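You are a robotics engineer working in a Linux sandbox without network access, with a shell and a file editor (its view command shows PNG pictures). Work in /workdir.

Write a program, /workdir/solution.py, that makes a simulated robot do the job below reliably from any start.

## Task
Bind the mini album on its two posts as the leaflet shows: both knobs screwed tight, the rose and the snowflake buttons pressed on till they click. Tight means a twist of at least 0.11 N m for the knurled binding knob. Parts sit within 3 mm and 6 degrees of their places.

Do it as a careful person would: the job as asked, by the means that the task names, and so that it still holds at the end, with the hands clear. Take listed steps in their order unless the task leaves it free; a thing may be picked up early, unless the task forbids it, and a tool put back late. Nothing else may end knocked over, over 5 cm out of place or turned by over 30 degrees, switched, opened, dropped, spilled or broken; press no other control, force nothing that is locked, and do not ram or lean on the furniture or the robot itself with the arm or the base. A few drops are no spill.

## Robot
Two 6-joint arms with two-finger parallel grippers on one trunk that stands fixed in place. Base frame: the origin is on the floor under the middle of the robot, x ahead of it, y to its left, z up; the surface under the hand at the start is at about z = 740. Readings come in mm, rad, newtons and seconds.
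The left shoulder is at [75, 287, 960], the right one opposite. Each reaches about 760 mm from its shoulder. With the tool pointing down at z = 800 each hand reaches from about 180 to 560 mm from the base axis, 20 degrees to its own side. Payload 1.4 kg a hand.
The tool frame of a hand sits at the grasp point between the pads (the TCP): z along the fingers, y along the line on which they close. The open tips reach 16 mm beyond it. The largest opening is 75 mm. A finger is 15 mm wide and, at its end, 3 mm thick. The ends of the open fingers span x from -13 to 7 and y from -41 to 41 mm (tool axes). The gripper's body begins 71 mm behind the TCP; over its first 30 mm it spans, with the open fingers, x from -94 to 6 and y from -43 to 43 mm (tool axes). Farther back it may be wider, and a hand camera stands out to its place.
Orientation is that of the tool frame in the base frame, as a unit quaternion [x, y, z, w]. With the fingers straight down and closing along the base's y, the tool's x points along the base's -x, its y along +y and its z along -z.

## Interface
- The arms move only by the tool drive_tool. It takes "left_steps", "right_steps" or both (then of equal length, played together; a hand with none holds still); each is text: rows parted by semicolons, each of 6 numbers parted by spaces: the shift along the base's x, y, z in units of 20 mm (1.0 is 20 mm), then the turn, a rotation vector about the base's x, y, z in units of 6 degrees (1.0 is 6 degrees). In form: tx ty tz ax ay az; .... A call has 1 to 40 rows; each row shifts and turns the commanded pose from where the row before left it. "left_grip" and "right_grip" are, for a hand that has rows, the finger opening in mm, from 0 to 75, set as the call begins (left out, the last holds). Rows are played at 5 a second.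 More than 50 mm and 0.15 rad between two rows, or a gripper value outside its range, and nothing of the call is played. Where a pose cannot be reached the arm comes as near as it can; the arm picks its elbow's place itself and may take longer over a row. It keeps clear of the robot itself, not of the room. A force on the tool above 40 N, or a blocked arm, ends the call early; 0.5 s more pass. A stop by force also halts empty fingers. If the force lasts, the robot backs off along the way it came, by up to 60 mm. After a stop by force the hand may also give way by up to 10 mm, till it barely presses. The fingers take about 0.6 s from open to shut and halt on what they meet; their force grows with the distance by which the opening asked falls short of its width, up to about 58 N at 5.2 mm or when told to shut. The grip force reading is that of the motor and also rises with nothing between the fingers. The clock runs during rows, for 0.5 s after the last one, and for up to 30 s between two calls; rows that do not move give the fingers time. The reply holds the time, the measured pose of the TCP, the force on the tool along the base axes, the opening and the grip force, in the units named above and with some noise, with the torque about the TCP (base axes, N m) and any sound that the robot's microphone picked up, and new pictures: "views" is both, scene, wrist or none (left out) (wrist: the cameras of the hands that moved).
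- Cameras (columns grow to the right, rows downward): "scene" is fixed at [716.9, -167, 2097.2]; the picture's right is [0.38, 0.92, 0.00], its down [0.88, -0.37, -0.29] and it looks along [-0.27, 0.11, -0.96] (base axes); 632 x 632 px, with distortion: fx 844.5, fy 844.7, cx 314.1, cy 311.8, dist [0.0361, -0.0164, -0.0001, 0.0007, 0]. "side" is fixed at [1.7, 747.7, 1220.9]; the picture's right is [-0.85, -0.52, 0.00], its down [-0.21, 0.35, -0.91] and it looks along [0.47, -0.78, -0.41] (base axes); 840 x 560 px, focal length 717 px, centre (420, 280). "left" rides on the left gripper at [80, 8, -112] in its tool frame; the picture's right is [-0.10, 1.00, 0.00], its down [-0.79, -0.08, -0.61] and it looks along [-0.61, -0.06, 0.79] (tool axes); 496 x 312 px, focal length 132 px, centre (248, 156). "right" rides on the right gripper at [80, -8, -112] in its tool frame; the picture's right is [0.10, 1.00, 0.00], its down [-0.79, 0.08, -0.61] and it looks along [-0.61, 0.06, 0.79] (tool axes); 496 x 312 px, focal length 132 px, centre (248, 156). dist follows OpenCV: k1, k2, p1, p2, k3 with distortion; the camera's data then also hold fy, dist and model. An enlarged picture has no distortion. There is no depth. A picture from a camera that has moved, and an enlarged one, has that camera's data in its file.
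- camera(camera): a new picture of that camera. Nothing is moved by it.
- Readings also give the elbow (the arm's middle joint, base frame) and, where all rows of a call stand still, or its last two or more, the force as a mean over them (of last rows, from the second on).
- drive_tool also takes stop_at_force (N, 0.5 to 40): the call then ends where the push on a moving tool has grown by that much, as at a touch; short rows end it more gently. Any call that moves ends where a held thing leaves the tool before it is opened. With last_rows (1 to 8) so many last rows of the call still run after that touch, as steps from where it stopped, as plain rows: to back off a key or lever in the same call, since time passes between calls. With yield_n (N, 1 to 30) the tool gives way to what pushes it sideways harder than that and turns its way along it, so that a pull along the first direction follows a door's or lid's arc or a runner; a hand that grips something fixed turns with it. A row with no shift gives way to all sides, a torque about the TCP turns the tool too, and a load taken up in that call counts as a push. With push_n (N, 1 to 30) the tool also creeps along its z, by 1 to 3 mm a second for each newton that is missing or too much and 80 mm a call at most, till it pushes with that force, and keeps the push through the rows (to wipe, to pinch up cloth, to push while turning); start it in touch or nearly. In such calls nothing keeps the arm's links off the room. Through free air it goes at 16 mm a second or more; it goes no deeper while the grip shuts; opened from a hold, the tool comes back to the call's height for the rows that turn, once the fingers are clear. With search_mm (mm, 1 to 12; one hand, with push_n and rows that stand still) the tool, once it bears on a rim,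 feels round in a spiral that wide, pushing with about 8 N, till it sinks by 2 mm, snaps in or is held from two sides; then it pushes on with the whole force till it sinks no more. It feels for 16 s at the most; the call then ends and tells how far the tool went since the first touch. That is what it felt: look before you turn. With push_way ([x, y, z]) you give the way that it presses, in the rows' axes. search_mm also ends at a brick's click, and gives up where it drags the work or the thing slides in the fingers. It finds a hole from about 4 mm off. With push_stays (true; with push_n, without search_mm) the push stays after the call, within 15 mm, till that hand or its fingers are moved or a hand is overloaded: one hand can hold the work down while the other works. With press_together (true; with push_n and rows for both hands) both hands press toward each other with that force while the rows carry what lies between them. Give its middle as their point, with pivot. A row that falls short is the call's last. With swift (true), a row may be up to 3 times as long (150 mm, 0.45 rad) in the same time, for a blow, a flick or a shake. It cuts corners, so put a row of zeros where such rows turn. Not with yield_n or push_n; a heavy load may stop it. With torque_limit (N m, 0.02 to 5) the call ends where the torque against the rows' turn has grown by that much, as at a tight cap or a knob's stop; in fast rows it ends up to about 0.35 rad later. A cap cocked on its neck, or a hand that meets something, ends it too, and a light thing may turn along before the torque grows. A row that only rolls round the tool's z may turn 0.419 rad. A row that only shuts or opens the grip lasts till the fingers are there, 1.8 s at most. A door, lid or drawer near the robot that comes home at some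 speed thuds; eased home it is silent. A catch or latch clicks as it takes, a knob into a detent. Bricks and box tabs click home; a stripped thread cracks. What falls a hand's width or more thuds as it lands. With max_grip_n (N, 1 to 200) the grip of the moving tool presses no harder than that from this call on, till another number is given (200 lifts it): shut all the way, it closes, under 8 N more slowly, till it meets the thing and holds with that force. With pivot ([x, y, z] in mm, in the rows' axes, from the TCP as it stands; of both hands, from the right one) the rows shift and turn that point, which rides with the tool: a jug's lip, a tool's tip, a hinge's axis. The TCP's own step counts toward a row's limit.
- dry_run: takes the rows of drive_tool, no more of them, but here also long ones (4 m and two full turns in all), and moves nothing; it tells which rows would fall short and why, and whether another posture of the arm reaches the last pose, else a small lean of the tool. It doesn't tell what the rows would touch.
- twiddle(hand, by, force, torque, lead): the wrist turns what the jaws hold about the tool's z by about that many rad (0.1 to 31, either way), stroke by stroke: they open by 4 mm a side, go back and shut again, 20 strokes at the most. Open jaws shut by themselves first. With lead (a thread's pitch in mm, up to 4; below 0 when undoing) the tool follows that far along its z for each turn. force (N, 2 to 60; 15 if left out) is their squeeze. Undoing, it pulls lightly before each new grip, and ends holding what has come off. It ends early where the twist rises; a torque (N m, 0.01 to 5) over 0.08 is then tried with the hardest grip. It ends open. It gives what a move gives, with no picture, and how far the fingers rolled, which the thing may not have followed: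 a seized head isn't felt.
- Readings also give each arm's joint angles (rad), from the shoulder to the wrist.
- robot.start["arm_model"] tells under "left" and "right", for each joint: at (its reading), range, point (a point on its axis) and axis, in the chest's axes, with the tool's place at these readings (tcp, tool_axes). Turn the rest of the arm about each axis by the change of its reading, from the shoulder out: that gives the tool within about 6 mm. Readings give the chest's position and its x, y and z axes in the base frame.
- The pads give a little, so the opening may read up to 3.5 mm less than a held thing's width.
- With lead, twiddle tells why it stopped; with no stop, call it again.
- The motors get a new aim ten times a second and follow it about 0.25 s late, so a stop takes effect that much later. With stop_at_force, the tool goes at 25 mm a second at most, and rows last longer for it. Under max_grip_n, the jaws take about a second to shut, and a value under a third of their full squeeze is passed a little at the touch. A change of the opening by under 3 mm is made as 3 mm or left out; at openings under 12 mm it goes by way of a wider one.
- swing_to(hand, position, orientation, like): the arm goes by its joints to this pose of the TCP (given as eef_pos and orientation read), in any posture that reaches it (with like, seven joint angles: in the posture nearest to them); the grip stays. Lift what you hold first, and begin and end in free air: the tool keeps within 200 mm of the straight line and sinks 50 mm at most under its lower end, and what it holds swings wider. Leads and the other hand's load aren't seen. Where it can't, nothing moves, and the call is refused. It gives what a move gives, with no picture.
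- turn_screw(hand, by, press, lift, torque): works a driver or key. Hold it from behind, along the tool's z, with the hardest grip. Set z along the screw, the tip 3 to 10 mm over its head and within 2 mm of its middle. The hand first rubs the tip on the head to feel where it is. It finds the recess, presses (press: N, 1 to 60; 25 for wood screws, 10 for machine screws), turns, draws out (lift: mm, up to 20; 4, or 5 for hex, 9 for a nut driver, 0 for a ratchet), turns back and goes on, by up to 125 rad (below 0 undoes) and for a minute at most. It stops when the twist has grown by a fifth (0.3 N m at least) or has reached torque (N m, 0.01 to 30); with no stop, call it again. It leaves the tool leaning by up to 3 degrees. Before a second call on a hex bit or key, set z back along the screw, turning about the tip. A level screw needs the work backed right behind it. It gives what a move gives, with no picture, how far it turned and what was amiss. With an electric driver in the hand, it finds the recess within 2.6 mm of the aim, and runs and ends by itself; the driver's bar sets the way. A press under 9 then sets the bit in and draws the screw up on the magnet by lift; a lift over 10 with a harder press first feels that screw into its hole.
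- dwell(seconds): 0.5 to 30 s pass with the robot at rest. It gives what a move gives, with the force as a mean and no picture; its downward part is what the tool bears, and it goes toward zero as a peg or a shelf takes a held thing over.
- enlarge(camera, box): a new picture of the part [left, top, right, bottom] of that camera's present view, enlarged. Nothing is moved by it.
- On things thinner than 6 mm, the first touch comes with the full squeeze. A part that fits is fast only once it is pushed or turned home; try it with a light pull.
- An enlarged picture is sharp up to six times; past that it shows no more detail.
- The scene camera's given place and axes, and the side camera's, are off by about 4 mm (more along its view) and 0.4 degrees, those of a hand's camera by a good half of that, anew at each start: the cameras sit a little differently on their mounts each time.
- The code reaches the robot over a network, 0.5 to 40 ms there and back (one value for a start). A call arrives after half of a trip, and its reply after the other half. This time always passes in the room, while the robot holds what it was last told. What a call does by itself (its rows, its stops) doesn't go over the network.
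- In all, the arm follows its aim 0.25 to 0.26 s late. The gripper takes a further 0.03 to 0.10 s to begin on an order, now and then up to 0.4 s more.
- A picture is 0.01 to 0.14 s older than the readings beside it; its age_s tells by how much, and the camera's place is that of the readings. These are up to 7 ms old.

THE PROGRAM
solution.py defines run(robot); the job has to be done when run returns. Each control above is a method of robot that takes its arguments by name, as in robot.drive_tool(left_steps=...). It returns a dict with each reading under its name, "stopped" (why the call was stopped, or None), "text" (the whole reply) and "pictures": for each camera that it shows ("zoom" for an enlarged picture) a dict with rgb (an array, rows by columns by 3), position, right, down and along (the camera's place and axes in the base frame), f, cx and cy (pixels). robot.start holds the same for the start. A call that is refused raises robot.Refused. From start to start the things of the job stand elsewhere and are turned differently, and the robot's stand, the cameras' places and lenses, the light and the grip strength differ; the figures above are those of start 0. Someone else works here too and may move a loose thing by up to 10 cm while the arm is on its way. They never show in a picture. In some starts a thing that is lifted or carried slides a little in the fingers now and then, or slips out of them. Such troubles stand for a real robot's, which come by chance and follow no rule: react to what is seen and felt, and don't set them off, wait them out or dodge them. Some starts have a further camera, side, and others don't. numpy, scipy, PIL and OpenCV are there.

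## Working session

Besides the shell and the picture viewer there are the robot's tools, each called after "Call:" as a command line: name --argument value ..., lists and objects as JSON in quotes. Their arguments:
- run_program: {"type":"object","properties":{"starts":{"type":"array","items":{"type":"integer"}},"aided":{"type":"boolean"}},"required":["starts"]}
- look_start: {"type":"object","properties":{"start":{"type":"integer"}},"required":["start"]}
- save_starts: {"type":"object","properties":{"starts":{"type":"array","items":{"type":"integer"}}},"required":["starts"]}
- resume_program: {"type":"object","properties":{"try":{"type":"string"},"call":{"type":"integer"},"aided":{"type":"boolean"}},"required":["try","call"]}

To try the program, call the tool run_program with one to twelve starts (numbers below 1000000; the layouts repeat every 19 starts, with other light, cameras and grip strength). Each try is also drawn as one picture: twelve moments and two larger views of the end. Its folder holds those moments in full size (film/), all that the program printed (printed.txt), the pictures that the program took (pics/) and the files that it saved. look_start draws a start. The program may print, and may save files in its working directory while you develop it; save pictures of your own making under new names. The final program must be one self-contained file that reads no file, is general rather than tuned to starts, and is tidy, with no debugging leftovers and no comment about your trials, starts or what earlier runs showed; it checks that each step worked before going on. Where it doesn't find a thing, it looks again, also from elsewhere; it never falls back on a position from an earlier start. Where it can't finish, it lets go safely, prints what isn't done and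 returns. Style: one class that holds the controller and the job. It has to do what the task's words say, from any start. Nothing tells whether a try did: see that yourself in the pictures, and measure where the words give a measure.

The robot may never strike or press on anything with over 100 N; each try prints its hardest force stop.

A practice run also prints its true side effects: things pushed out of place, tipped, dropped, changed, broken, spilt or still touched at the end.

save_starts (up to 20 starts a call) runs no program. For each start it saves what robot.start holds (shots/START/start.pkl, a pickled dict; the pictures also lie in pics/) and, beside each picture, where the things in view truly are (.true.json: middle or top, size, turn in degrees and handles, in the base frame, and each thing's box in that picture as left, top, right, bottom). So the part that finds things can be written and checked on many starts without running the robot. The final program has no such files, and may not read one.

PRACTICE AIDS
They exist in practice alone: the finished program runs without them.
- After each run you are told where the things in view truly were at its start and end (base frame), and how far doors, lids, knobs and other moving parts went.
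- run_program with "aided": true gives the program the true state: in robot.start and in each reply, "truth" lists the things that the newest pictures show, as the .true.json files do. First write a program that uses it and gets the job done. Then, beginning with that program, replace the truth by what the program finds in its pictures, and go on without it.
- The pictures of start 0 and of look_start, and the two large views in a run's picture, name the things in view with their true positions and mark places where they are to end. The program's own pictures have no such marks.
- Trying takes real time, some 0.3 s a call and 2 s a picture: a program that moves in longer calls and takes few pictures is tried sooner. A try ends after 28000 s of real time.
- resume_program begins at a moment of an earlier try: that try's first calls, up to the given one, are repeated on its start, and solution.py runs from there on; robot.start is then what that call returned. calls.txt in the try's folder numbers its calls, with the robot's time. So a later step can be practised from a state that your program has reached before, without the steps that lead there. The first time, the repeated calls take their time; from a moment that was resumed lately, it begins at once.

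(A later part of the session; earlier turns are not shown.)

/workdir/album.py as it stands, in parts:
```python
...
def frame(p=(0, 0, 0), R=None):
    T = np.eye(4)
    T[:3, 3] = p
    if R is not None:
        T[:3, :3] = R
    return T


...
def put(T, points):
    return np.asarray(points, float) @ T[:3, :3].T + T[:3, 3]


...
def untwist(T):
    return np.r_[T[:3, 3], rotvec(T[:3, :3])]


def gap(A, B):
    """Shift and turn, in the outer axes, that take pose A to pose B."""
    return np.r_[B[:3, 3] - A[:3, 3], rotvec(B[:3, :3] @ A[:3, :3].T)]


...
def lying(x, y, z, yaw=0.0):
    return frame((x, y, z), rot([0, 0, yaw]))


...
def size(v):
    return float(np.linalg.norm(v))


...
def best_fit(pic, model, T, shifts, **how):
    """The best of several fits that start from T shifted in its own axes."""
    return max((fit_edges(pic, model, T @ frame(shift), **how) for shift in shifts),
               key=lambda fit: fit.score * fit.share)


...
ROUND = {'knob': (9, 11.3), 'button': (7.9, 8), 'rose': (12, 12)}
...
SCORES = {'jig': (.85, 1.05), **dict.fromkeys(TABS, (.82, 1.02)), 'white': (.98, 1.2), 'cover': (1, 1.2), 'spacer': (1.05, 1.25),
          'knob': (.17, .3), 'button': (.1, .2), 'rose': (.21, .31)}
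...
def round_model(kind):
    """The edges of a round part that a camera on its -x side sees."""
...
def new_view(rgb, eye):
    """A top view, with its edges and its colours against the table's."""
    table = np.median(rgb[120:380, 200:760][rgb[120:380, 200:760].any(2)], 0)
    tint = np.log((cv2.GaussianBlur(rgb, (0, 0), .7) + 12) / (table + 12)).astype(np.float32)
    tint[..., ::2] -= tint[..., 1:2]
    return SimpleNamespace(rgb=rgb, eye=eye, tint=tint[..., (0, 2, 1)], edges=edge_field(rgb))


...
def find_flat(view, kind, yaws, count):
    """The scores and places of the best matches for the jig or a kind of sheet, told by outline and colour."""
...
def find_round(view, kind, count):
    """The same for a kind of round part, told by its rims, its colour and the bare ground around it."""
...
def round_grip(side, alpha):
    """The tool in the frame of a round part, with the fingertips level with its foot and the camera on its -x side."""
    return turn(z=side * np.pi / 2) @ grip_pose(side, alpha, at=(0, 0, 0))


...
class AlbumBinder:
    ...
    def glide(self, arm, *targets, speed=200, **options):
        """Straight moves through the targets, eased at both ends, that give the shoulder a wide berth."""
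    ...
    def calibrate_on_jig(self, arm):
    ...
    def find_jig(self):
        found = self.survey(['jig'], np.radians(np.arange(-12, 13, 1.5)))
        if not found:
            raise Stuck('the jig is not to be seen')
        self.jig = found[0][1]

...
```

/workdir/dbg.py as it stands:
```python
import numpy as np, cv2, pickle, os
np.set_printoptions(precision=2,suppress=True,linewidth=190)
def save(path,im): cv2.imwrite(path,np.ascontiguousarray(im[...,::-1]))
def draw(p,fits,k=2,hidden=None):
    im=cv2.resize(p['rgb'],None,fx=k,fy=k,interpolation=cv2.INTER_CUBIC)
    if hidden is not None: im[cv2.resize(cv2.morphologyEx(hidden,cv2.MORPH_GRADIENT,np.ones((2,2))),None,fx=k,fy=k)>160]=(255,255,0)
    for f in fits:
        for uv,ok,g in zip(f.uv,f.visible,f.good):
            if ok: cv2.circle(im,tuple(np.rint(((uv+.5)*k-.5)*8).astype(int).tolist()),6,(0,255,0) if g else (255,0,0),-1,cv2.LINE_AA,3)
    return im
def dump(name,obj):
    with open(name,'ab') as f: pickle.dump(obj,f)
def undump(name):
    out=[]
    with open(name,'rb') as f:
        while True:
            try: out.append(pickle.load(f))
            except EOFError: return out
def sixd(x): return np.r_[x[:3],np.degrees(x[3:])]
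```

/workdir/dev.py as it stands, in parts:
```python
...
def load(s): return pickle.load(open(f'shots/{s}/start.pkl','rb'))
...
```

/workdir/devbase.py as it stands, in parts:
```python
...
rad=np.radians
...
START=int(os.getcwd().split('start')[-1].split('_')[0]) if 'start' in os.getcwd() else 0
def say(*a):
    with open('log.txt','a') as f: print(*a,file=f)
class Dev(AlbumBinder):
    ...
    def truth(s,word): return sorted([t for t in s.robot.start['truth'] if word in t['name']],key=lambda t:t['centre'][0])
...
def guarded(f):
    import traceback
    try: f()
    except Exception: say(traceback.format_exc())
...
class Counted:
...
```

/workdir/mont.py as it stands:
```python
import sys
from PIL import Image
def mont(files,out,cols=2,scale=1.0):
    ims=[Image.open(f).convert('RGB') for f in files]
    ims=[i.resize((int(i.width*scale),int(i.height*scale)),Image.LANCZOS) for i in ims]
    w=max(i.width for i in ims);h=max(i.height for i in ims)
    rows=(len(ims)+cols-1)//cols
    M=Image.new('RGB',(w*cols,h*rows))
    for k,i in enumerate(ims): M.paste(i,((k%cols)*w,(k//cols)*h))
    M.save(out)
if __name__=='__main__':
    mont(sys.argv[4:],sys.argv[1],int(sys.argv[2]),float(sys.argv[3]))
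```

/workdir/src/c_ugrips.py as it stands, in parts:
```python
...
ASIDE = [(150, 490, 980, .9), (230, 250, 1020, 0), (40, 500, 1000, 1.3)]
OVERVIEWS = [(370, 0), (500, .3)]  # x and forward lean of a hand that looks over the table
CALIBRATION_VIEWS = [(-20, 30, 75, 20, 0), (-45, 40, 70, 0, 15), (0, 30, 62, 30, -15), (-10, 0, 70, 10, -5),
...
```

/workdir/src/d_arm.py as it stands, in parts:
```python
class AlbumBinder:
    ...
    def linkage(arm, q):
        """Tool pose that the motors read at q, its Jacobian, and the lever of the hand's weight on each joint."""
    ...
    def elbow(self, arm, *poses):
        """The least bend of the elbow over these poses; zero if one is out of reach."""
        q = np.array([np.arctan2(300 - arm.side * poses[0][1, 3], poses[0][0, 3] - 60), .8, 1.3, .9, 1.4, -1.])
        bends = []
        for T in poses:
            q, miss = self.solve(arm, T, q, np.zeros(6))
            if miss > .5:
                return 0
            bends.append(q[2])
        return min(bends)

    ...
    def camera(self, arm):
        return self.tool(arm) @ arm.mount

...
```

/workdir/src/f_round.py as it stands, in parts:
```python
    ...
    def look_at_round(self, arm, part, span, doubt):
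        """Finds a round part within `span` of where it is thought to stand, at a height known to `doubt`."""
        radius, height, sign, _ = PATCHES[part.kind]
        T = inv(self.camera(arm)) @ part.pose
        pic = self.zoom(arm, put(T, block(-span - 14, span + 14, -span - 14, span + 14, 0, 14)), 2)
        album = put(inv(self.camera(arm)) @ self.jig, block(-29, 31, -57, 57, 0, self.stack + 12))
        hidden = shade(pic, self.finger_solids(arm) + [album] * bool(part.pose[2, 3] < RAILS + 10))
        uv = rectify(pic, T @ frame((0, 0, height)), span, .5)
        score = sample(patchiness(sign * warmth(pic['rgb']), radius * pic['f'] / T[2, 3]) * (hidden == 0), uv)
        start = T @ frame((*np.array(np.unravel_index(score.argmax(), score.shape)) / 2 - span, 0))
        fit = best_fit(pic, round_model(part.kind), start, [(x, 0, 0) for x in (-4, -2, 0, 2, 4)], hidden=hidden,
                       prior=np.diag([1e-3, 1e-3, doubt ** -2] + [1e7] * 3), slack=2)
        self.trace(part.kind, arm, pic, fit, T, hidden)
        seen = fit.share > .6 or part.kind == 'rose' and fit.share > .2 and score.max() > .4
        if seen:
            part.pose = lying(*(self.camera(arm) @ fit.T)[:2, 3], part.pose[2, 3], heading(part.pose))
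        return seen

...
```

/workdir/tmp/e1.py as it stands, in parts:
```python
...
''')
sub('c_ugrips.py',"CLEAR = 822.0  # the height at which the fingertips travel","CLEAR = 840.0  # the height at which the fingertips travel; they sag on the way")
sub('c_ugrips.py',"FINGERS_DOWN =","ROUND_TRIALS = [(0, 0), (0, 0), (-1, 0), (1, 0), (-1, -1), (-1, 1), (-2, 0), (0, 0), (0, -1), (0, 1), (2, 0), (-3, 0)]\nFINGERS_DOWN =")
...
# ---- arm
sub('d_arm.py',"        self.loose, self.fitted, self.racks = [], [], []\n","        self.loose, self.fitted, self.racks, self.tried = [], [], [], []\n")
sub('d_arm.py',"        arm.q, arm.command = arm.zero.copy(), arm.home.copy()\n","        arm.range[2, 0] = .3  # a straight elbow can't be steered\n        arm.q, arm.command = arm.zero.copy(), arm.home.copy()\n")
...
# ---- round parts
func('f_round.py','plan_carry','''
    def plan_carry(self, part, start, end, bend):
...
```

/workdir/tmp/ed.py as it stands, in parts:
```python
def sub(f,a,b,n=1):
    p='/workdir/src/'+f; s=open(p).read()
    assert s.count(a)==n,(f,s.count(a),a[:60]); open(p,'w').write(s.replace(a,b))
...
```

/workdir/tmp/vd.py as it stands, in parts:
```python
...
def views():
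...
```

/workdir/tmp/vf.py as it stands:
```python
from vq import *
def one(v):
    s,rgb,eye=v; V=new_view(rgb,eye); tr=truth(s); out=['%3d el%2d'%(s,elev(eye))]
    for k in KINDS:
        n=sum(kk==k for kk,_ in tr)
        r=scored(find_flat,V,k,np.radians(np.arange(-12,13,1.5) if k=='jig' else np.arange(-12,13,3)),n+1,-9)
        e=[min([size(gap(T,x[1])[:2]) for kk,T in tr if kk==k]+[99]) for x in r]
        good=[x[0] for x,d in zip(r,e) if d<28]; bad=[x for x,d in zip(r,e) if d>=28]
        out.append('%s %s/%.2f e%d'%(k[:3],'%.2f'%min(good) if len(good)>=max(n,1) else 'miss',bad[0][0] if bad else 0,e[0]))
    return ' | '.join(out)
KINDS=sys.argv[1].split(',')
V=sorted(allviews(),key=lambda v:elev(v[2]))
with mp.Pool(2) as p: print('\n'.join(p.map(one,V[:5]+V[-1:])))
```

```bash
cd /workdir
cat > solution.py <<'E'
import sys; sys.path.insert(0,'/workdir')
from devbase import *
cv2.setNumThreads(1)
class S(Full):
    def collect(s):
        s.find_jig(); say('jig',sixd(untwist(s.jig)))
        for arm in (s.right,s.left): s.calibrate_on_jig(arm)
        for i,v in enumerate(s.views()):
            save(f'v{i}.png',v.rgb.astype(np.uint8)); dump('eyes.pkl',v.eye)
    def dry(s):
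        a=s.right
        s.glide(a,frame((400,-287,900))@round_grip(-1,.3))
        for az,al,psi,h in product((0,35,-20),(15,25,35),(0,30,-30,60,-60,90,-90),(0,45,100)):
            if az and (h==45 or al==35): continue
            last=a.command; rows=[]
            for r in range(340,100,-8):
                T=lying(75+r*np.cos(rad(az)),-287+r*np.sin(rad(az)),740+h,rad(az+psi))@round_grip(-1,rad(al))
                g=gap(last,T); last=T; rows.append(np.r_[g[:3]/20,np.degrees(g[3:])/6])
            t=s.robot.dry_run(right_steps=';'.join(' '.join('%.5f'%v for v in row) for row in rows))['text']
            dump('dry.pkl',(az,al,psi,h,t))
def run(robot):
    s=S(Counted(robot)); guarded(s.dry if START==0 else s.collect)
E
python mont.py tmp/m.png 3 0.4 runs/031_start69/d101_knob.jpg runs/031_start69/d102_knob.jpg runs/031_start69/d109_knob.jpg
```

```text
(no output)
```

View /workdir/tmp/m.png

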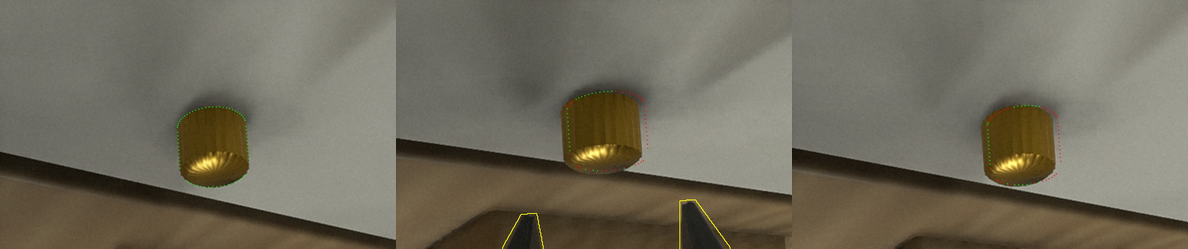

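Call:
run_program --starts '[0,107,115,122,143,152,164,136]'

```text
start 0: the program ran to its end; ended at 9 s after 120 calls; force stops 0; side effects: none; picture: runs/036_start0/film.png
truly, at the start (base frame, mm): purple album page middle [407.0, 263.0, 755.0], turned -84.0 degrees; spacer strip middle [403.0, -206.0, 754.0], turned -110.0 degrees; teal album page middle [500.0, 128.0, 755.0], turned -89.0 degrees; spacer strip middle [446.0, -223.0, 754.0], turned -113.0 degrees; white album page middle [328.0, 116.0, 755.0], turned -85.0 degrees; spacer strip middle [489.0, -240.0, 754.0], turned -111.0 degrees; red album page middle [493.0, 270.0, 755.0], turned -87.0 degrees; spacer strip middle [532.0, -256.0, 754.0], turned -109.0 degrees; green album page middle [322.0, 256.0, 755.0], turned -83.0 degrees; spacer strip middle [574.0, -273.0, 754.0], turned -112.0 degrees; album front cover middle [417.0, 122.0, 756.0], turned -88.0 degrees; knurled binding knob middle [327.0, -149.0, 747.0], turned -83.0 degrees; knurled binding knob middle [343.0, -311.0, 747.0], turned -51.0 degrees; paper rose middle [405.0, -123.0, 747.0], turned -93.0 degrees; snowflake button middle [616.0, -42.0, 744.0], turned -57.0 degrees; snowflake button middle [399.0, -69.0, 744.0], turned -17.0 degrees
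truly, at the end (base frame, mm): purple album page middle [407.0, 263.0, 755.0], turned -84.0 degrees; spacer strip middle [403.0, -206.0, 754.0], turned -110.0 degrees; teal album page middle [500.0, 128.0, 755.0], turned -89.0 degrees; spacer strip middle [446.0, -223.0, 754.0], turned -113.0 degrees; white album page middle [328.0, 116.0, 755.0], turned -85.0 degrees; spacer strip middle [489.0, -240.0, 754.0], turned -111.0 degrees; red album page middle [493.0, 270.0, 755.0], turned -87.0 degrees; spacer strip middle [532.0, -256.0, 754.0], turned -109.0 degrees; green album page middle [322.0, 256.0, 755.0], turned -83.0 degrees; spacer strip middle [574.0, -273.0, 754.0], turned -112.0 degrees; album front cover middle [417.0, 122.0, 756.0], turned -88.0 degrees; knurled binding knob middle [327.0, -149.0, 747.0], turned -83.0 degrees; knurled binding knob middle [343.0, -311.0, 747.0], turned -51.0 degrees; paper rose middle [405.0, -123.0, 747.0], turned -93.0 degrees; snowflake button middle [616.0, -42.0, 744.0], turned -57.0 degrees; snowflake button middle [399.0, -69.0, 744.0], turned -17.0 degrees

start 107: the program ran to its end; ended at 134 s after 120 calls; force stops 0; side effects: none; picture: runs/036_start107/film.png
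truly, at the start (base frame, mm): purple album page middle [382.0, 297.0, 755.0], turned -88.0 degrees; spacer strip middle [358.0, -182.0, 754.0], turned -95.0 degrees; teal album page middle [470.0, 167.0, 755.0], turned -87.0 degrees; spacer strip middle [404.0, -186.0, 754.0], turned -98.0 degrees; white album page middle [299.0, 148.0, 755.0], turned -83.0 degrees; spacer strip middle [450.0, -191.0, 754.0], turned -96.0 degrees; red album page middle [468.0, 298.0, 755.0], turned -91.0 degrees; spacer strip middle [495.0, -195.0, 754.0], turned -94.0 degrees; green album page middle [296.0, 297.0, 755.0], turned -87.0 degrees; spacer strip middle [541.0, -200.0, 754.0], turned -97.0 degrees; album front cover middle [388.0, 158.0, 756.0], turned -86.0 degrees; knurled binding knob middle [303.0, -312.0, 747.0], turned 104.0 degrees; knurled binding knob middle [532.0, -309.0, 747.0], turned 146.0 degrees; paper rose middle [260.0, -158.0, 747.0], turned 143.0 degrees; snowflake button middle [232.0, -255.0, 744.0], turned 172.0 degrees; snowflake button middle [370.0, -96.0, 744.0], turned 69.0 degrees
truly, at the end (base frame, mm): purple album page middle [382.0, 297.0, 755.0], turned -88.0 degrees; spacer strip middle [358.0, -182.0, 754.0], turned -95.0 degrees; teal album page middle [470.0, 167.0, 755.0], turned -87.0 degrees; spacer strip middle [404.0, -186.0, 754.0], turned -98.0 degrees; white album page middle [299.0, 148.0, 755.0], turned -83.0 degrees; spacer strip middle [450.0, -191.0, 754.0], turned -96.0 degrees; red album page middle [468.0, 298.0, 755.0], turned -91.0 degrees; spacer strip middle [495.0, -195.0, 754.0], turned -94.0 degrees; green album page middle [296.0, 297.0, 755.0], turned -87.0 degrees; spacer strip middle [541.0,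 -200.0, 754.0], turned -97.0 degrees; album front cover middle [388.0, 158.0, 756.0], turned -86.0 degrees; knurled binding knob middle [303.0, -312.0, 747.0], turned 104.0 degrees; knurled binding knob middle [532.0, -309.0, 747.0], turned 146.0 degrees; paper rose middle [260.0, -158.0, 747.0], turned 143.0 degrees; snowflake button middle [232.0, -255.0, 744.0], turned 172.0 degrees; snowflake button middle [370.0, -96.0, 744.0], turned 69.0 degrees

start 115: the program ran to its end; ended at 115 s after 112 calls; force stops 0; side effects: none; picture: runs/036_start115/film.png
truly, at the start (base frame, mm): purple album page middle [504.0, 192.0, 755.0], turned -94.0 degrees; spacer strip middle [465.0, -275.0, 754.0], turned -89.0 degrees; teal album page middle [619.0, 47.0, 755.0], turned -93.0 degrees; spacer strip middle [511.0, -275.0, 754.0], turned -92.0 degrees; white album page middle [447.0, 47.0, 755.0], turned -89.0 degrees; spacer strip middle [557.0, -275.0, 754.0], turned -90.0 degrees; red album page middle [590.0, 183.0, 755.0], turned -97.0 degrees; spacer strip middle [603.0, -275.0, 754.0], turned -88.0 degrees; green album page middle [419.0, 201.0, 755.0], turned -93.0 degrees; spacer strip middle [649.0, -275.0, 754.0], turned -91.0 degrees; album front cover middle [536.0, 47.0, 756.0], turned -92.0 degrees; knurled binding knob middle [645.0, -123.0, 747.0], turned 35.0 degrees; knurled binding knob middle [374.0, -291.0, 747.0], turned -24.0 degrees; paper rose middle [354.0, 64.0, 747.0], turned 139.0 degrees; snowflake button middle [455.0, -363.0, 744.0], turned 87.0 degrees; snowflake button middle [417.0, -240.0, 744.0], turned -58.0 degrees
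truly, at the end (base frame, mm): purple album page middle [504.0, 192.0, 755.0], turned -94.0 degrees; spacer strip middle [465.0, -275.0, 754.0], turned -89.0 degrees; teal album page middle [619.0, 47.0, 755.0], turned -93.0 degrees; spacer strip middle [511.0, -275.0, 754.0], turned -92.0 degrees; white album page middle [447.0, 47.0, 755.0], turned -89.0 degrees; spacer strip middle [557.0, -275.0, 754.0], turned -90.0 degrees; red album page middle [590.0, 183.0, 755.0], turned -97.0 degrees; spacer strip middle [603.0, -275.0, 754.0], turned -88.0 degrees; green album page middle [419.0, 201.0, 755.0], turned -93.0 degrees; spacer strip middle [649.0, -275.0, 754.0], turned -91.0 degrees; album front cover middle [536.0, 47.0, 756.0], turned -92.0 degrees; knurled binding knob middle [645.0, -123.0, 747.0], turned 35.0 degrees; knurled binding knob middle [374.0, -291.0, 747.0], turned -24.0 degrees; paper rose middle [354.0, 64.0, 747.0], turned 139.0 degrees; snowflake button middle [455.0, -363.0, 744.0], turned 87.0 degrees; snowflake button middle [417.0, -240.0, 744.0], turned -58.0 degrees

start 122: the program ran to its end; ended at 108 s after 104 calls; force stops 0; side effects: none; picture: runs/036_start122/film.png
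truly, at the start (base frame, mm): purple album page middle [427.0, 346.0, 755.0], turned -91.0 degrees; spacer strip middle [289.0, -100.0, 754.0], turned -95.0 degrees; teal album page middle [483.0, 199.0, 755.0], turned -93.0 degrees; spacer strip middle [335.0, -105.0, 754.0], turned -98.0 degrees; white album page middle [311.0, 200.0, 755.0], turned -89.0 degrees; spacer strip middle [381.0, -110.0, 754.0], turned -96.0 degrees; red album page middle [513.0, 342.0, 755.0], turned -94.0 degrees; spacer strip middle [427.0, -114.0, 754.0], turned -94.0 degrees; green album page middle [341.0, 350.0, 755.0], turned -90.0 degrees; spacer strip middle [472.0, -119.0, 754.0], turned -97.0 degrees; album front cover middle [400.0, 199.0, 756.0], turned -92.0 degrees; knurled binding knob middle [566.0, -229.0, 747.0], turned -152.0 degrees; knurled binding knob middle [674.0, -172.0, 747.0], turned -158.0 degrees; paper rose middle [326.0, 4.0, 747.0], turned -54.0 degrees; snowflake button middle [328.0, -233.0, 744.0], turned -159.0 degrees; snowflake button middle [244.0, -224.0, 744.0], turned 105.0 degrees
truly, at the end (base frame, mm): purple album page middle [427.0, 346.0, 755.0], turned -91.0 degrees; spacer strip middle [289.0, -100.0, 754.0], turned -95.0 degrees; teal album page middle [483.0, 199.0, 755.0], turned -93.0 degrees; spacer strip middle [335.0, -105.0, 754.0], turned -98.0 degrees; white album page middle [311.0, 200.0, 755.0], turned -89.0 degrees; spacer strip middle [381.0, -110.0, 754.0], turned -96.0 degrees; red album page middle [513.0, 342.0, 755.0], turned -94.0 degrees; spacer strip middle [427.0, -114.0, 754.0], turned -94.0 degrees; green album page middle [341.0, 350.0, 755.0], turned -90.0 degrees; spacer strip middle [472.0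, -119.0, 754.0], turned -97.0 degrees; album front cover middle [400.0, 199.0, 756.0], turned -92.0 degrees; knurled binding knob middle [566.0, -229.0, 747.0], turned -152.0 degrees; knurled binding knob middle [674.0, -172.0, 747.0], turned -158.0 degrees; paper rose middle [326.0, 4.0, 747.0], turned -54.0 degrees; snowflake button middle [328.0, -233.0, 744.0], turned -159.0 degrees; snowflake button middle [244.0, -224.0, 744.0], turned 105.0 degrees

start 143: the program ran to its end; ended at 111 s after 104 calls; force stops 0; side effects: none; picture: runs/036_start143/film.png
truly, at the start (base frame, mm): purple album page middle [500.0, 212.0, 755.0], turned -95.0 degrees; spacer strip middle [293.0, -296.0, 754.0], turned -81.0 degrees; teal album page middle [516.0, 48.0, 755.0], turned -93.0 degrees; spacer strip middle [339.0, -290.0, 754.0], turned -84.0 degrees; white album page middle [344.0, 46.0, 755.0], turned -89.0 degrees; spacer strip middle [385.0, -283.0, 754.0], turned -82.0 degrees; red album page middle [585.0, 201.0, 755.0], turned -98.0 degrees; spacer strip middle [430.0, -277.0, 754.0], turned -80.0 degrees; green album page middle [415.0, 223.0, 755.0], turned -94.0 degrees; spacer strip middle [476.0, -270.0, 754.0], turned -83.0 degrees; album front cover middle [434.0, 47.0, 756.0], turned -92.0 degrees; knurled binding knob middle [401.0, -413.0, 747.0], turned -155.0 degrees; knurled binding knob middle [554.0, -295.0, 747.0], turned 103.0 degrees; paper rose middle [274.0, -86.0, 747.0], turned -66.0 degrees; snowflake button middle [536.0, -237.0, 744.0], turned -83.0 degrees; snowflake button middle [331.0, -117.0, 744.0], turned -87.0 degrees
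truly, at the end (base frame, mm): purple album page middle [500.0, 212.0, 755.0], turned -95.0 degrees; spacer strip middle [293.0, -296.0, 754.0], turned -81.0 degrees; teal album page middle [516.0, 48.0, 755.0], turned -93.0 degrees; spacer strip middle [339.0, -290.0, 754.0], turned -84.0 degrees; white album page middle [344.0, 46.0, 755.0], turned -89.0 degrees; spacer strip middle [385.0, -283.0, 754.0], turned -82.0 degrees; red album page middle [585.0, 201.0, 755.0], turned -98.0 degrees; spacer strip middle [430.0, -277.0, 754.0], turned -80.0 degrees; green album page middle [415.0, 223.0, 755.0], turned -94.0 degrees; spacer strip middle [476.0, -270.0, 754.0], turned -83.0 degrees; album front cover middle [434.0, 47.0, 756.0], turned -92.0 degrees; knurled binding knob middle [401.0, -413.0, 747.0], turned -155.0 degrees; knurled binding knob middle [554.0, -295.0, 747.0], turned 103.0 degrees; paper rose middle [274.0, -86.0, 747.0], turned -66.0 degrees; snowflake button middle [536.0, -237.0, 744.0], turned -83.0 degrees; snowflake button middle [331.0, -117.0, 744.0], turned -87.0 degrees

start 152: the program ran to its end; ended at 108 s after 104 calls; force stops 0; side effects: none; picture: runs/036_start152/film.png
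truly, at the start (base frame, mm): purple album page middle [407.0, 263.0, 755.0], turned -84.0 degrees; spacer strip middle [403.0, -206.0, 754.0], turned -110.0 degrees; teal album page middle [500.0, 128.0, 755.0], turned -89.0 degrees; spacer strip middle [446.0, -223.0, 754.0], turned -113.0 degrees; white album page middle [328.0, 116.0, 755.0], turned -85.0 degrees; spacer strip middle [489.0, -240.0, 754.0], turned -111.0 degrees; red album page middle [493.0, 270.0, 755.0], turned -87.0 degrees; spacer strip middle [532.0, -256.0, 754.0], turned -109.0 degrees; green album page middle [322.0, 256.0, 755.0], turned -83.0 degrees; spacer strip middle [574.0, -273.0, 754.0], turned -112.0 degrees; album front cover middle [417.0, 122.0, 756.0], turned -88.0 degrees; knurled binding knob middle [327.0, -149.0, 747.0], turned -83.0 degrees; knurled binding knob middle [343.0, -311.0, 747.0], turned -51.0 degrees; paper rose middle [405.0, -123.0, 747.0], turned -93.0 degrees; snowflake button middle [616.0, -42.0, 744.0], turned -57.0 degrees; snowflake button middle [399.0, -69.0, 744.0], turned -17.0 degrees
truly, at the end (base frame, mm): purple album page middle [407.0, 263.0, 755.0], turned -84.0 degrees; spacer strip middle [403.0, -206.0, 754.0], turned -110.0 degrees; teal album page middle [500.0, 128.0, 755.0], turned -89.0 degrees; spacer strip middle [446.0, -223.0, 754.0], turned -113.0 degrees; white album page middle [328.0, 116.0, 755.0], turned -85.0 degrees; spacer strip middle [489.0, -240.0, 754.0], turned -111.0 degrees; red album page middle [493.0, 270.0, 755.0], turned -87.0 degrees; spacer strip middle [532.0, -256.0, 754.0], turned -109.0 degrees; green album page middle [322.0, 256.0, 755.0], turned -83.0 degrees; spacer strip middle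 [574.0, -273.0, 754.0], turned -112.0 degrees; album front cover middle [417.0, 122.0, 756.0], turned -88.0 degrees; knurled binding knob middle [327.0, -149.0, 747.0], turned -83.0 degrees; knurled binding knob middle [343.0, -311.0, 747.0], turned -51.0 degrees; paper rose middle [405.0, -123.0, 747.0], turned -93.0 degrees; snowflake button middle [616.0, -42.0, 744.0], turned -57.0 degrees; snowflake button middle [399.0, -69.0, 744.0], turned -17.0 degrees

start 164: the program ran to its end; ended at 107 s after 104 calls; force stops 0; side effects: none; picture: runs/036_start164/film.png
truly, at the start (base frame, mm): purple album page middle [382.0, 297.0, 755.0], turned -88.0 degrees; spacer strip middle [358.0, -182.0, 754.0], turned -95.0 degrees; teal album page middle [470.0, 167.0, 755.0], turned -87.0 degrees; spacer strip middle [404.0, -186.0, 754.0], turned -98.0 degrees; white album page middle [299.0, 148.0, 755.0], turned -83.0 degrees; spacer strip middle [450.0, -191.0, 754.0], turned -96.0 degrees; red album page middle [468.0, 298.0, 755.0], turned -91.0 degrees; spacer strip middle [495.0, -195.0, 754.0], turned -94.0 degrees; green album page middle [296.0, 297.0, 755.0], turned -87.0 degrees; spacer strip middle [541.0, -200.0, 754.0], turned -97.0 degrees; album front cover middle [388.0, 158.0, 756.0], turned -86.0 degrees; knurled binding knob middle [303.0, -312.0, 747.0], turned 104.0 degrees; knurled binding knob middle [532.0, -309.0, 747.0], turned 146.0 degrees; paper rose middle [260.0, -158.0, 747.0], turned 143.0 degrees; snowflake button middle [232.0, -255.0, 744.0], turned 172.0 degrees; snowflake button middle [370.0, -96.0, 744.0], turned 69.0 degrees
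truly, at the end (base frame, mm): purple album page middle [382.0, 297.0, 755.0], turned -88.0 degrees; spacer strip middle [358.0, -182.0, 754.0], turned -95.0 degrees; teal album page middle [470.0, 167.0, 755.0], turned -87.0 degrees; spacer strip middle [404.0, -186.0, 754.0], turned -98.0 degrees; white album page middle [299.0, 148.0, 755.0], turned -83.0 degrees; spacer strip middle [450.0, -191.0, 754.0], turned -96.0 degrees; red album page middle [468.0, 298.0, 755.0], turned -91.0 degrees; spacer strip middle [495.0, -195.0, 754.0], turned -94.0 degrees; green album page middle [296.0, 297.0, 755.0], turned -87.0 degrees; spacer strip middle [541.0, -200.0, 754.0], turned -97.0 degrees; album front cover middle [388.0, 158.0, 756.0], turned -86.0 degrees; knurled binding knob middle [303.0, -312.0, 747.0], turned 104.0 degrees; knurled binding knob middle [532.0, -309.0, 747.0], turned 146.0 degrees; paper rose middle [260.0, -158.0, 747.0], turned 143.0 degrees; snowflake button middle [232.0, -255.0, 744.0], turned 172.0 degrees; snowflake button middle [370.0, -96.0, 744.0], turned 69.0 degrees

start 136: the program ran to its end; ended at 108 s after 104 calls; force stops 0; side effects: none; picture: runs/036_start136/film.png
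truly, at the start (base frame, mm): purple album page middle [402.0, 284.0, 755.0], turned -85.0 degrees; spacer strip middle [309.0, -213.0, 754.0], turned -79.0 degrees; teal album page middle [505.0, 152.0, 755.0], turned -93.0 degrees; spacer strip middle [354.0, -204.0, 754.0], turned -82.0 degrees; white album page middle [333.0, 150.0, 755.0], turned -89.0 degrees; spacer strip middle [400.0, -196.0, 754.0], turned -80.0 degrees; red album page middle [488.0, 288.0, 755.0], turned -88.0 degrees; spacer strip middle [445.0, -188.0, 754.0], turned -78.0 degrees; green album page middle [316.0, 280.0, 755.0], turned -84.0 degrees; spacer strip middle [490.0, -179.0, 754.0], turned -81.0 degrees; album front cover middle [422.0, 151.0, 756.0], turned -92.0 degrees; knurled binding knob middle [549.0, -297.0, 747.0], turned 147.0 degrees; knurled binding knob middle [263.0, -90.0, 747.0], turned 63.0 degrees; paper rose middle [317.0, 59.0, 747.0], turned 142.0 degrees; snowflake button middle [550.0, -91.0, 744.0], turned -45.0 degrees; snowflake button middle [310.0, -81.0, 744.0], turned 43.0 degrees
truly, at the end (base frame, mm): purple album page middle [402.0, 284.0, 755.0], turned -85.0 degrees; spacer strip middle [309.0, -213.0, 754.0], turned -79.0 degrees; teal album page middle [505.0, 152.0, 755.0], turned -93.0 degrees; spacer strip middle [354.0, -204.0, 754.0], turned -82.0 degrees; white album page middle [333.0, 150.0, 755.0], turned -89.0 degrees; spacer strip middle [400.0, -196.0, 754.0], turned -80.0 degrees; red album page middle [488.0, 288.0, 755.0], turned -88.0 degrees; spacer strip middle [445.0, -188.0, 754.0], turned -78.0 degrees; green album page middle [316.0, 280.0, 755.0], turned -84.0 degrees; spacer strip middle [490.0, -179.0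, 754.0], turned -81.0 degrees; album front cover middle [422.0, 151.0, 756.0], turned -92.0 degrees; knurled binding knob middle [549.0, -297.0, 747.0], turned 147.0 degrees; knurled binding knob middle [263.0, -90.0, 747.0], turned 63.0 degrees; paper rose middle [317.0, 59.0, 747.0], turned 142.0 degrees; snowflake button middle [550.0, -91.0, 744.0], turned -45.0 degrees; snowflake button middle [310.0, -81.0, 744.0], turned 43.0 degrees
```

```bash
cd /workdir && python mont.py tmp/m.png 3 0.45 runs/036_start107/v{0,1,2,3,4,5,6}.png runs/036_start115/v{0,3}.png && python - <<'E'
import sys; sys.path.insert(0,'/workdir')
from dbg import *
D=undump('runs/036_start0/dry.pkl'); print(len(D)); print(D[0][-1][:700]); print(D[20][-1][:500])
E
grep -c . runs/036_start*/log.txt; grep -h -E "Error|EVENT" runs/036_start*/log.txt | cut -c1-200
```

```text
119
right hand would fall short: row 16, 17, 18, 19, 20, 21, 22, 23, 24, 25, 26, 27, 28, 29, 30 (row 16: the arm would meet the robot's body; short by 5.0 mm and 0.0 rad; no clear posture reaches the last pose from here; it does with the tool turned by [0.0, 0.524, 0.0] rad about the base axes)
right hand would fall short: row 28, 29, 30 (row 28: the arm would meet the robot's body; short by 9.0 mm and 0.0 rad; no clear posture reaches the last pose from here)
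runs/036_start107/log.txt:13
runs/036_start115/log.txt:13
runs/036_start122/log.txt:13
runs/036_start136/log.txt:13
runs/036_start143/log.txt:13
runs/036_start152/log.txt:13
runs/036_start164/log.txt:13
```

View /workdir/tmp/m.png

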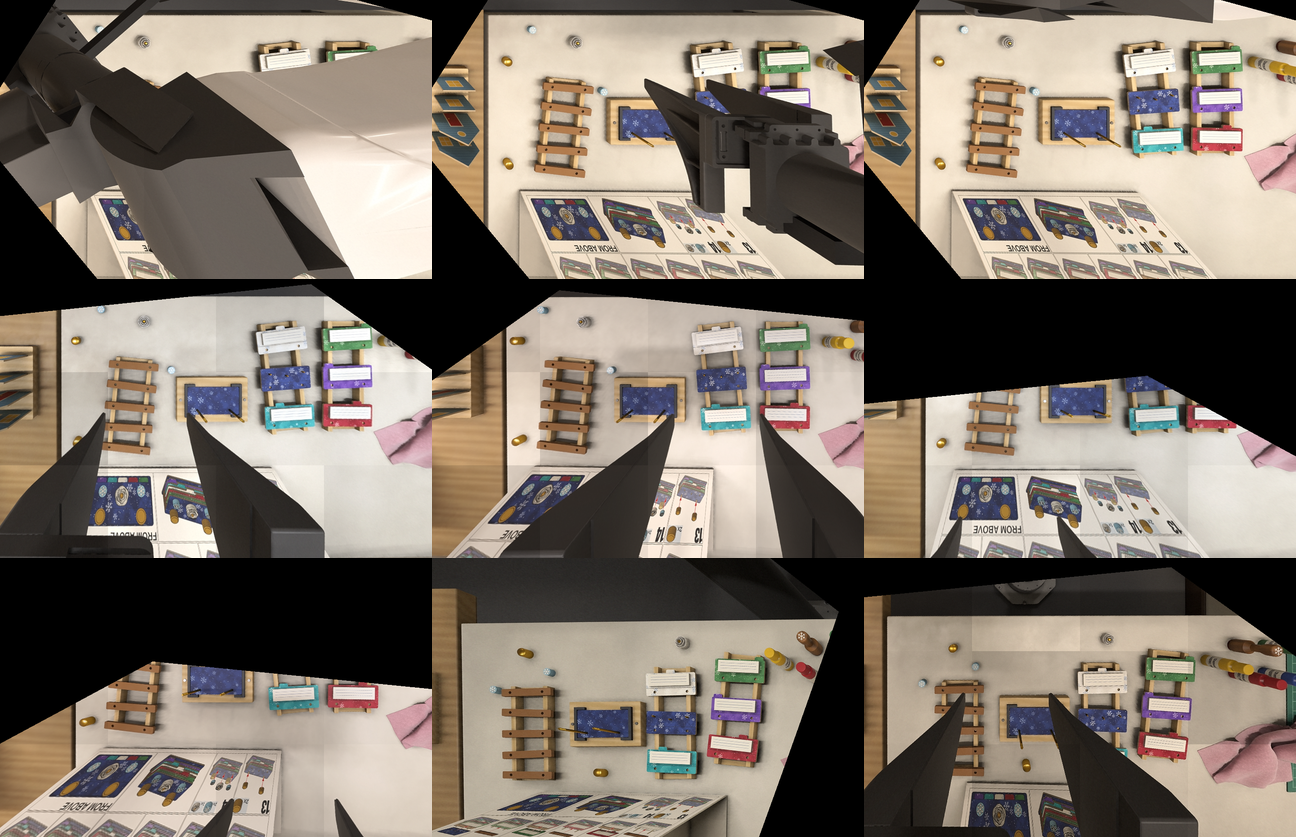

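```bash
cd /workdir/tmp && cat > vg.py <<'E'
from vd import *
import multiprocessing as mp
cv2.setNumThreads(1)
def one(a):
    s,i=a; d=f'/workdir/runs/036_start{s}'; eye=undump(d+'/eyes.pkl')[i]
    V=new_view(cv2.imread(d+f'/v{i}.png')[...,::-1].astype(np.float32),eye); tr=truth(s); out=[]
    for k in KINDS:
        n=sum(kk==k for kk,_ in tr); lo,hi=SCORES[k]
        r=find_round(V,k,n+2) if k in ROUND else find_flat(V,k,np.radians(np.arange(-12,13,1.5) if k=='jig' else np.arange(-24,13,3)),n+2)
        for sc,P in r:
            e=min(size(gap(T,P)[:2]) for kk,T in tr if kk==k)
            out.append((s,i,k,sc,(sc-lo)/(hi-lo),e,P[0,3],P[1,3]))
    return out
KINDS=sys.argv[1].split(',')
with mp.Pool(2) as p: R=sum(p.map(one,[(s,i) for s in (107,115,122,143,152,164,136) for i in range(7)],1),[])
pickle.dump(R,open(sys.argv[2],'wb'))
E
(python vg.py jig,spacer,white,cover,red,purple,teal,green,knob,button,rose vg.pkl > vg.out 2>&1 &) ; cd /workdir; python - <<'E'
import sys,re; sys.path.insert(0,'/workdir')
from devbase import *
D=undump('runs/036_start0/dry.pkl')
T={}
for az,al,psi,h,t in D:
    m=re.search(r'\(row (\d+): ([^;]*);',t)
    T[(az,al,h,psi)]='%d%s'%(348-8*int(m[1]),'' if 'body' in m[2] else '*') if m else '-'
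for k in sorted({k[:3] for k in T}): print(k,[T[(*k,p)] for p in (-90,-60,-30,0,30,60,90)])
print({re.search(r'\(row (\d+): ([^;]*);',d[-1])[2] for d in D if '(row' in d[-1]})
E
```

```text
(-20, 15, 0) ['172', '156', '196', '228', '228', '188', '156']
(-20, 15, 100) ['132', '132', '132', '188', '140', '124', '132']
(-20, 25, 0) ['172', '164', '204', '244', '244', '188', '164']
(-20, 25, 100) ['132', '140', '132', '196', '140', '124', '140']
(0, 15, 0) ['148', '164', '212', '220', '204', '148', '148']
(0, 15, 45) ['148', '148', '132', '156', '132', '148', '148']
(0, 15, 100) ['124', '124', '124', '180', '132', '124', '124']
(0, 25, 0) ['148', '172', '220', '236', '212', '156', '148']
(0, 25, 45) ['148', '156', '188', '204', '188', '156', '148']
(0, 25, 100) ['124', '124', '116', '188', '124', '124', '124']
(0, 35, 0) ['156*', '180', '228', '244', '220', '164', '148']
(0, 35, 45) ['156*', '180', '228', '244', '220', '164', '148']
(0, 35, 100) ['156*', '132', '140', '188', '132', '124', '124']
(35, 15, 0) ['220', '260', '268', '236', '188', '188', '212']
(35, 15, 100) ['156', '140', '132', '180', '156', '156', '156']
(35, 25, 0) ['228', '276', '284', '252', '188', '188', '204']
(35, 25, 100) ['156', '140', '124', '188', '156', '156', '148']
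{"the arm would meet the robot's body", 'joint 6 at its end (1 is at the shoulder)'}
```

```bash
cd /workdir; python - <<'E'
import sys,re; sys.path.insert(0,'/workdir')
from devbase import *
np.set_printoptions(precision=0)
D=undump('runs/036_start0/dry.pkl'); R=[]
for az,al,psi,h,t in D:
    m=re.search(r'\(row (\d+): ([^;]*);',t)
    if not m or 'body' not in m[2]: continue
    r=348-8*int(m[1])+4
    T=lying(75+r*np.cos(rad(az)),-287+r*np.sin(rad(az)),740+h,rad(az+psi))@round_grip(-1,rad(al))
    R.append((h,az,al,psi,put(T,(80,-8,-112)),put(T,(-44,0,-166)),put(T,(-44,0,-240)),T[:3,3]))
import matplotlib
E
python - <<'E'
import sys,re; sys.path.insert(0,'/workdir')
from devbase import *
np.set_printoptions(precision=0)
D=undump('runs/036_start0/dry.pkl'); R=[]
for az,al,psi,h,t in D:
    m=re.search(r'\(row (\d+): ([^;]*);',t)
    if not m or 'body' not in m[2] or al==15: continue
    r=348-8*int(m[1])+4
    T=lying(75+r*np.cos(rad(az)),-287+r*np.sin(rad(az)),740+h,rad(az+psi))@round_grip(-1,rad(al))
    c=put(T,(80,-8,-112)); j5=put(T,(-44,0,-240)); j6=put(T,(-44,0,-150))
    if abs(psi)<=30 or (az==35 and h==0): print(h,az,al,psi,'cam',c,'%.0f'%size(c[:2]-(75,-287)),'j5',j5,'%.0f'%size(j5[:2]-(75,-287)),'body',j6,'%.0f'%size(j6[:2]-(75,-287)))
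E
```

```text
0 0 25 0 cam [ 189. -295.  824.] 114 j5 [ 247. -287.  992.] 172 body [ 285. -287.  911.] 210
45 0 25 0 cam [ 157. -295.  869.] 82 j5 [ 215. -287. 1037.] 140 body [ 253. -287.  956.] 178
100 0 25 0 cam [ 141. -295.  924.] 66 j5 [ 199. -287. 1092.] 124 body [ 237. -287. 1011.] 162
0 0 25 30 cam [ 186. -357.  824.] 131 j5 [ 232. -321.  992.] 161 body [ 265. -302.  911.] 191
45 0 25 30 cam [ 162. -357.  869.] 111 j5 [ 208. -321. 1037.] 137 body [ 241. -302.  956.] 167
100 0 25 30 cam [  98. -357.  924.] 74 j5 [ 144. -321. 1092.] 77 body [ 177. -302. 1011.] 103
0 0 25 -30 cam [ 186. -231.  824.] 124 j5 [ 240. -253.  992.] 169 body [ 273. -272.  911.] 199
45 0 25 -30 cam [ 154. -231.  869.] 97 j5 [ 208. -253. 1037.] 137 body [ 241. -272.  956.] 167
100 0 25 -30 cam [  82. -231.  924.] 57 j5 [ 136. -253. 1092.] 70 body [ 169. -272. 1011.] 95
0 0 35 0 cam [ 185. -295.  801.] 111 j5 [ 214. -287.  977.] 139 body [ 265. -287.  904.] 190
45 0 35 0 cam [ 185. -295.  846.] 111 j5 [ 214. -287. 1022.] 139 body [ 265. -287.  949.] 190
100 0 35 0 cam [ 129. -295.  901.] 55 j5 [ 158. -287. 1077.] 83 body [ 209. -287. 1004.] 134
0 0 35 30 cam [ 184. -363.  801.] 133 j5 [ 204. -342.  977.] 140 body [ 249. -316.  904.] 176
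45 0 35 30 cam [ 184. -363.  846.] 133 j5 [ 204. -342. 1022.] 140 body [ 249. -316.  949.] 176
100 0 35 30 cam [  96. -363.  901.] 79 j5 [ 116. -342. 1077.] 69 body [ 161. -316. 1004.] 91
0 0 35 -30 cam [ 184. -225.  801.] 125 j5 [ 212. -232.  977.] 148 body [ 257. -258.  904.] 184
45 0 35 -30 cam [ 184. -225.  846.] 125 j5 [ 212. -232. 1022.] 148 body [ 257. -258.  949.] 184
100 0 35 -30 cam [  96. -225.  901.] 65 j5 [ 124. -232. 1077.] 74 body [ 169. -258. 1004.] 98
0 35 25 0 cam [ 186. -219.  824.] 130 j5 [ 229. -179.  992.] 188 body [ 260. -157.  911.] 226
100 35 25 0 cam [ 133. -256.  924.] 66 j5 [ 177. -216. 1092.] 124 body [ 208. -194. 1011.] 162
0 35 25 30 cam [ 186. -295.  824.] 111 j5 [ 204. -239.  992.] 137 body [ 220. -204.  911.] 167
100 35 25 30 cam [ 160. -313.  924.] 89 j5 [ 177. -257. 1092.] 107 body [ 193. -222. 1011.] 135
0 35 25 -30 cam [ 186. -141.  824.] 183 j5 [ 243. -128.  992.] 232 body [ 281. -124.  911.] 262
100 35 25 -30 cam [  55. -233.  924.] 58 j5 [ 112. -220. 1092.] 77 body [ 150. -216. 1011.] 103
0 35 25 60 cam [ 251. -302.  824.] 177 j5 [ 238. -245.  992.] 169 body [ 235. -207.  911.] 179
0 35 25 -60 cam [186. -80. 824.] 235 j5 [243. -98. 992.] 253 body [ 277. -114.  911.] 266
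0 35 25 90 cam [ 324. -267.  824.] 250 j5 [ 284. -223.  992.] 219 body [ 263. -192.  911.] 210
0 35 25 -90 cam [186. -55. 824.] 257 j5 [226. -98. 992.] 242 body [ 248. -129.  911.] 234
0 -20 25 0 cam [ 187. -336.  824.] 122 j5 [ 244. -349.  992.] 180 body [ 280. -362.  911.] 218
100 -20 25 0 cam [ 141. -320.  924.] 74 j5 [ 199. -332. 1092.] 132 body [ 235. -345. 1011.] 170
0 -20 25 30 cam [ 185. -402.  824.] 159 j5 [ 241. -384.  992.] 192 body [ 278. -377.  911.] 222
100 -20 25 30 cam [  87. -366.  924.] 80 j5 [ 143. -348. 1092.] 92 body [ 181. -341. 1011.] 119
0 -20 25 -30 cam [ 183. -266.  824.] 110 j5 [ 227. -306.  992.] 153 body [ 251. -335.  911.] 183
100 -20 25 -30 cam [ 115. -242.  924.] 61 j5 [ 159. -281. 1092.] 84 body [ 183. -311. 1011.] 111Traceback (most recent call last):
  File "<stdin>", line 11, in <module>
ModuleNotFoundError: No module named 'matplotlib'
```

```bash
cd /workdir && python - <<'E'
import sys; sys.path.insert(0,'/workdir/tmp')
from ed import *
sub('d_arm.py','''        """The least bend of the elbow over these poses; zero if one is out of reach."""''','''        """The least bend of the elbow over these poses; zero if one is out of reach or has the camera at the robot's beam."""''')
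sub('d_arm.py','''            if miss > .5:
                return 0
''','''            camera = (self.linkage(arm, q)[0] @ arm.mount)[:3, 3]
            if miss > .5 or camera[0] < 205 and camera[2] < 880:
                return 0
''')
sub('f_round.py','''        fit = best_fit(pic, round_model(part.kind), start, [(x, 0, 0) for x in (-4, -2, 0, 2, 4)], hidden=hidden,
                       prior''','''        fit = best_fit(pic, round_model(part.kind), start, product((-4, -2, 0, 2, 4), (0, -3, 3), [0]), hidden=hidden,
                       prior''')
sub('c_ugrips.py',"OVERVIEWS = [(370, 0), (500, .3)]","OVERVIEWS = [(340, 0), (480, .25)]")
E
python build.py
while pgrep -f vg.py >/dev/null; do sleep 5; done; cat tmp/vg.out; cat > tmp/vh.py <<'E'
import pickle,sys,numpy as np
R=pickle.load(open(sys.argv[1],'rb')); N={'spacer':5,'knob':2,'button':2}
for k in dict.fromkeys(r[2] for r in R):
    print('==',k)
    out=[]
    for s in dict.fromkeys(r[0] for r in R):
        t=[]
        for i in range(7):
            g=sorted([r[4] for r in R if r[:3]==(s,i,k) and r[5]<26],reverse=True)[:N.get(k,1)]
            t.append('%d%s'%(sum(x>=1 for x in g),'+'*sum(0<x<1 for x in g)))
        out.append('%d:'%s+','.join(t))
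    print('  ',*out)
    print('   false',*['%d/%d %.2f(%.1f) e%d@%d,%d;'%(r[0],r[1],r[3],r[4],r[5],r[6],r[7]) for r in sorted([r for r in R if r[2]==k and r[5]>=26 and r[4]>0],key=lambda r:-r[4])[:6]])
    e=[r[5] for r in R if r[2]==k and r[4]>1 and r[5]<26]; print('   err',np.percentile(e,[50,90,100]).round())
E
python tmp/vh.py tmp/vg.pkl
```

```text
Still running in the background as job /tmp/bash_jobs.1000/c06695fbb810 (pid 10062).
```

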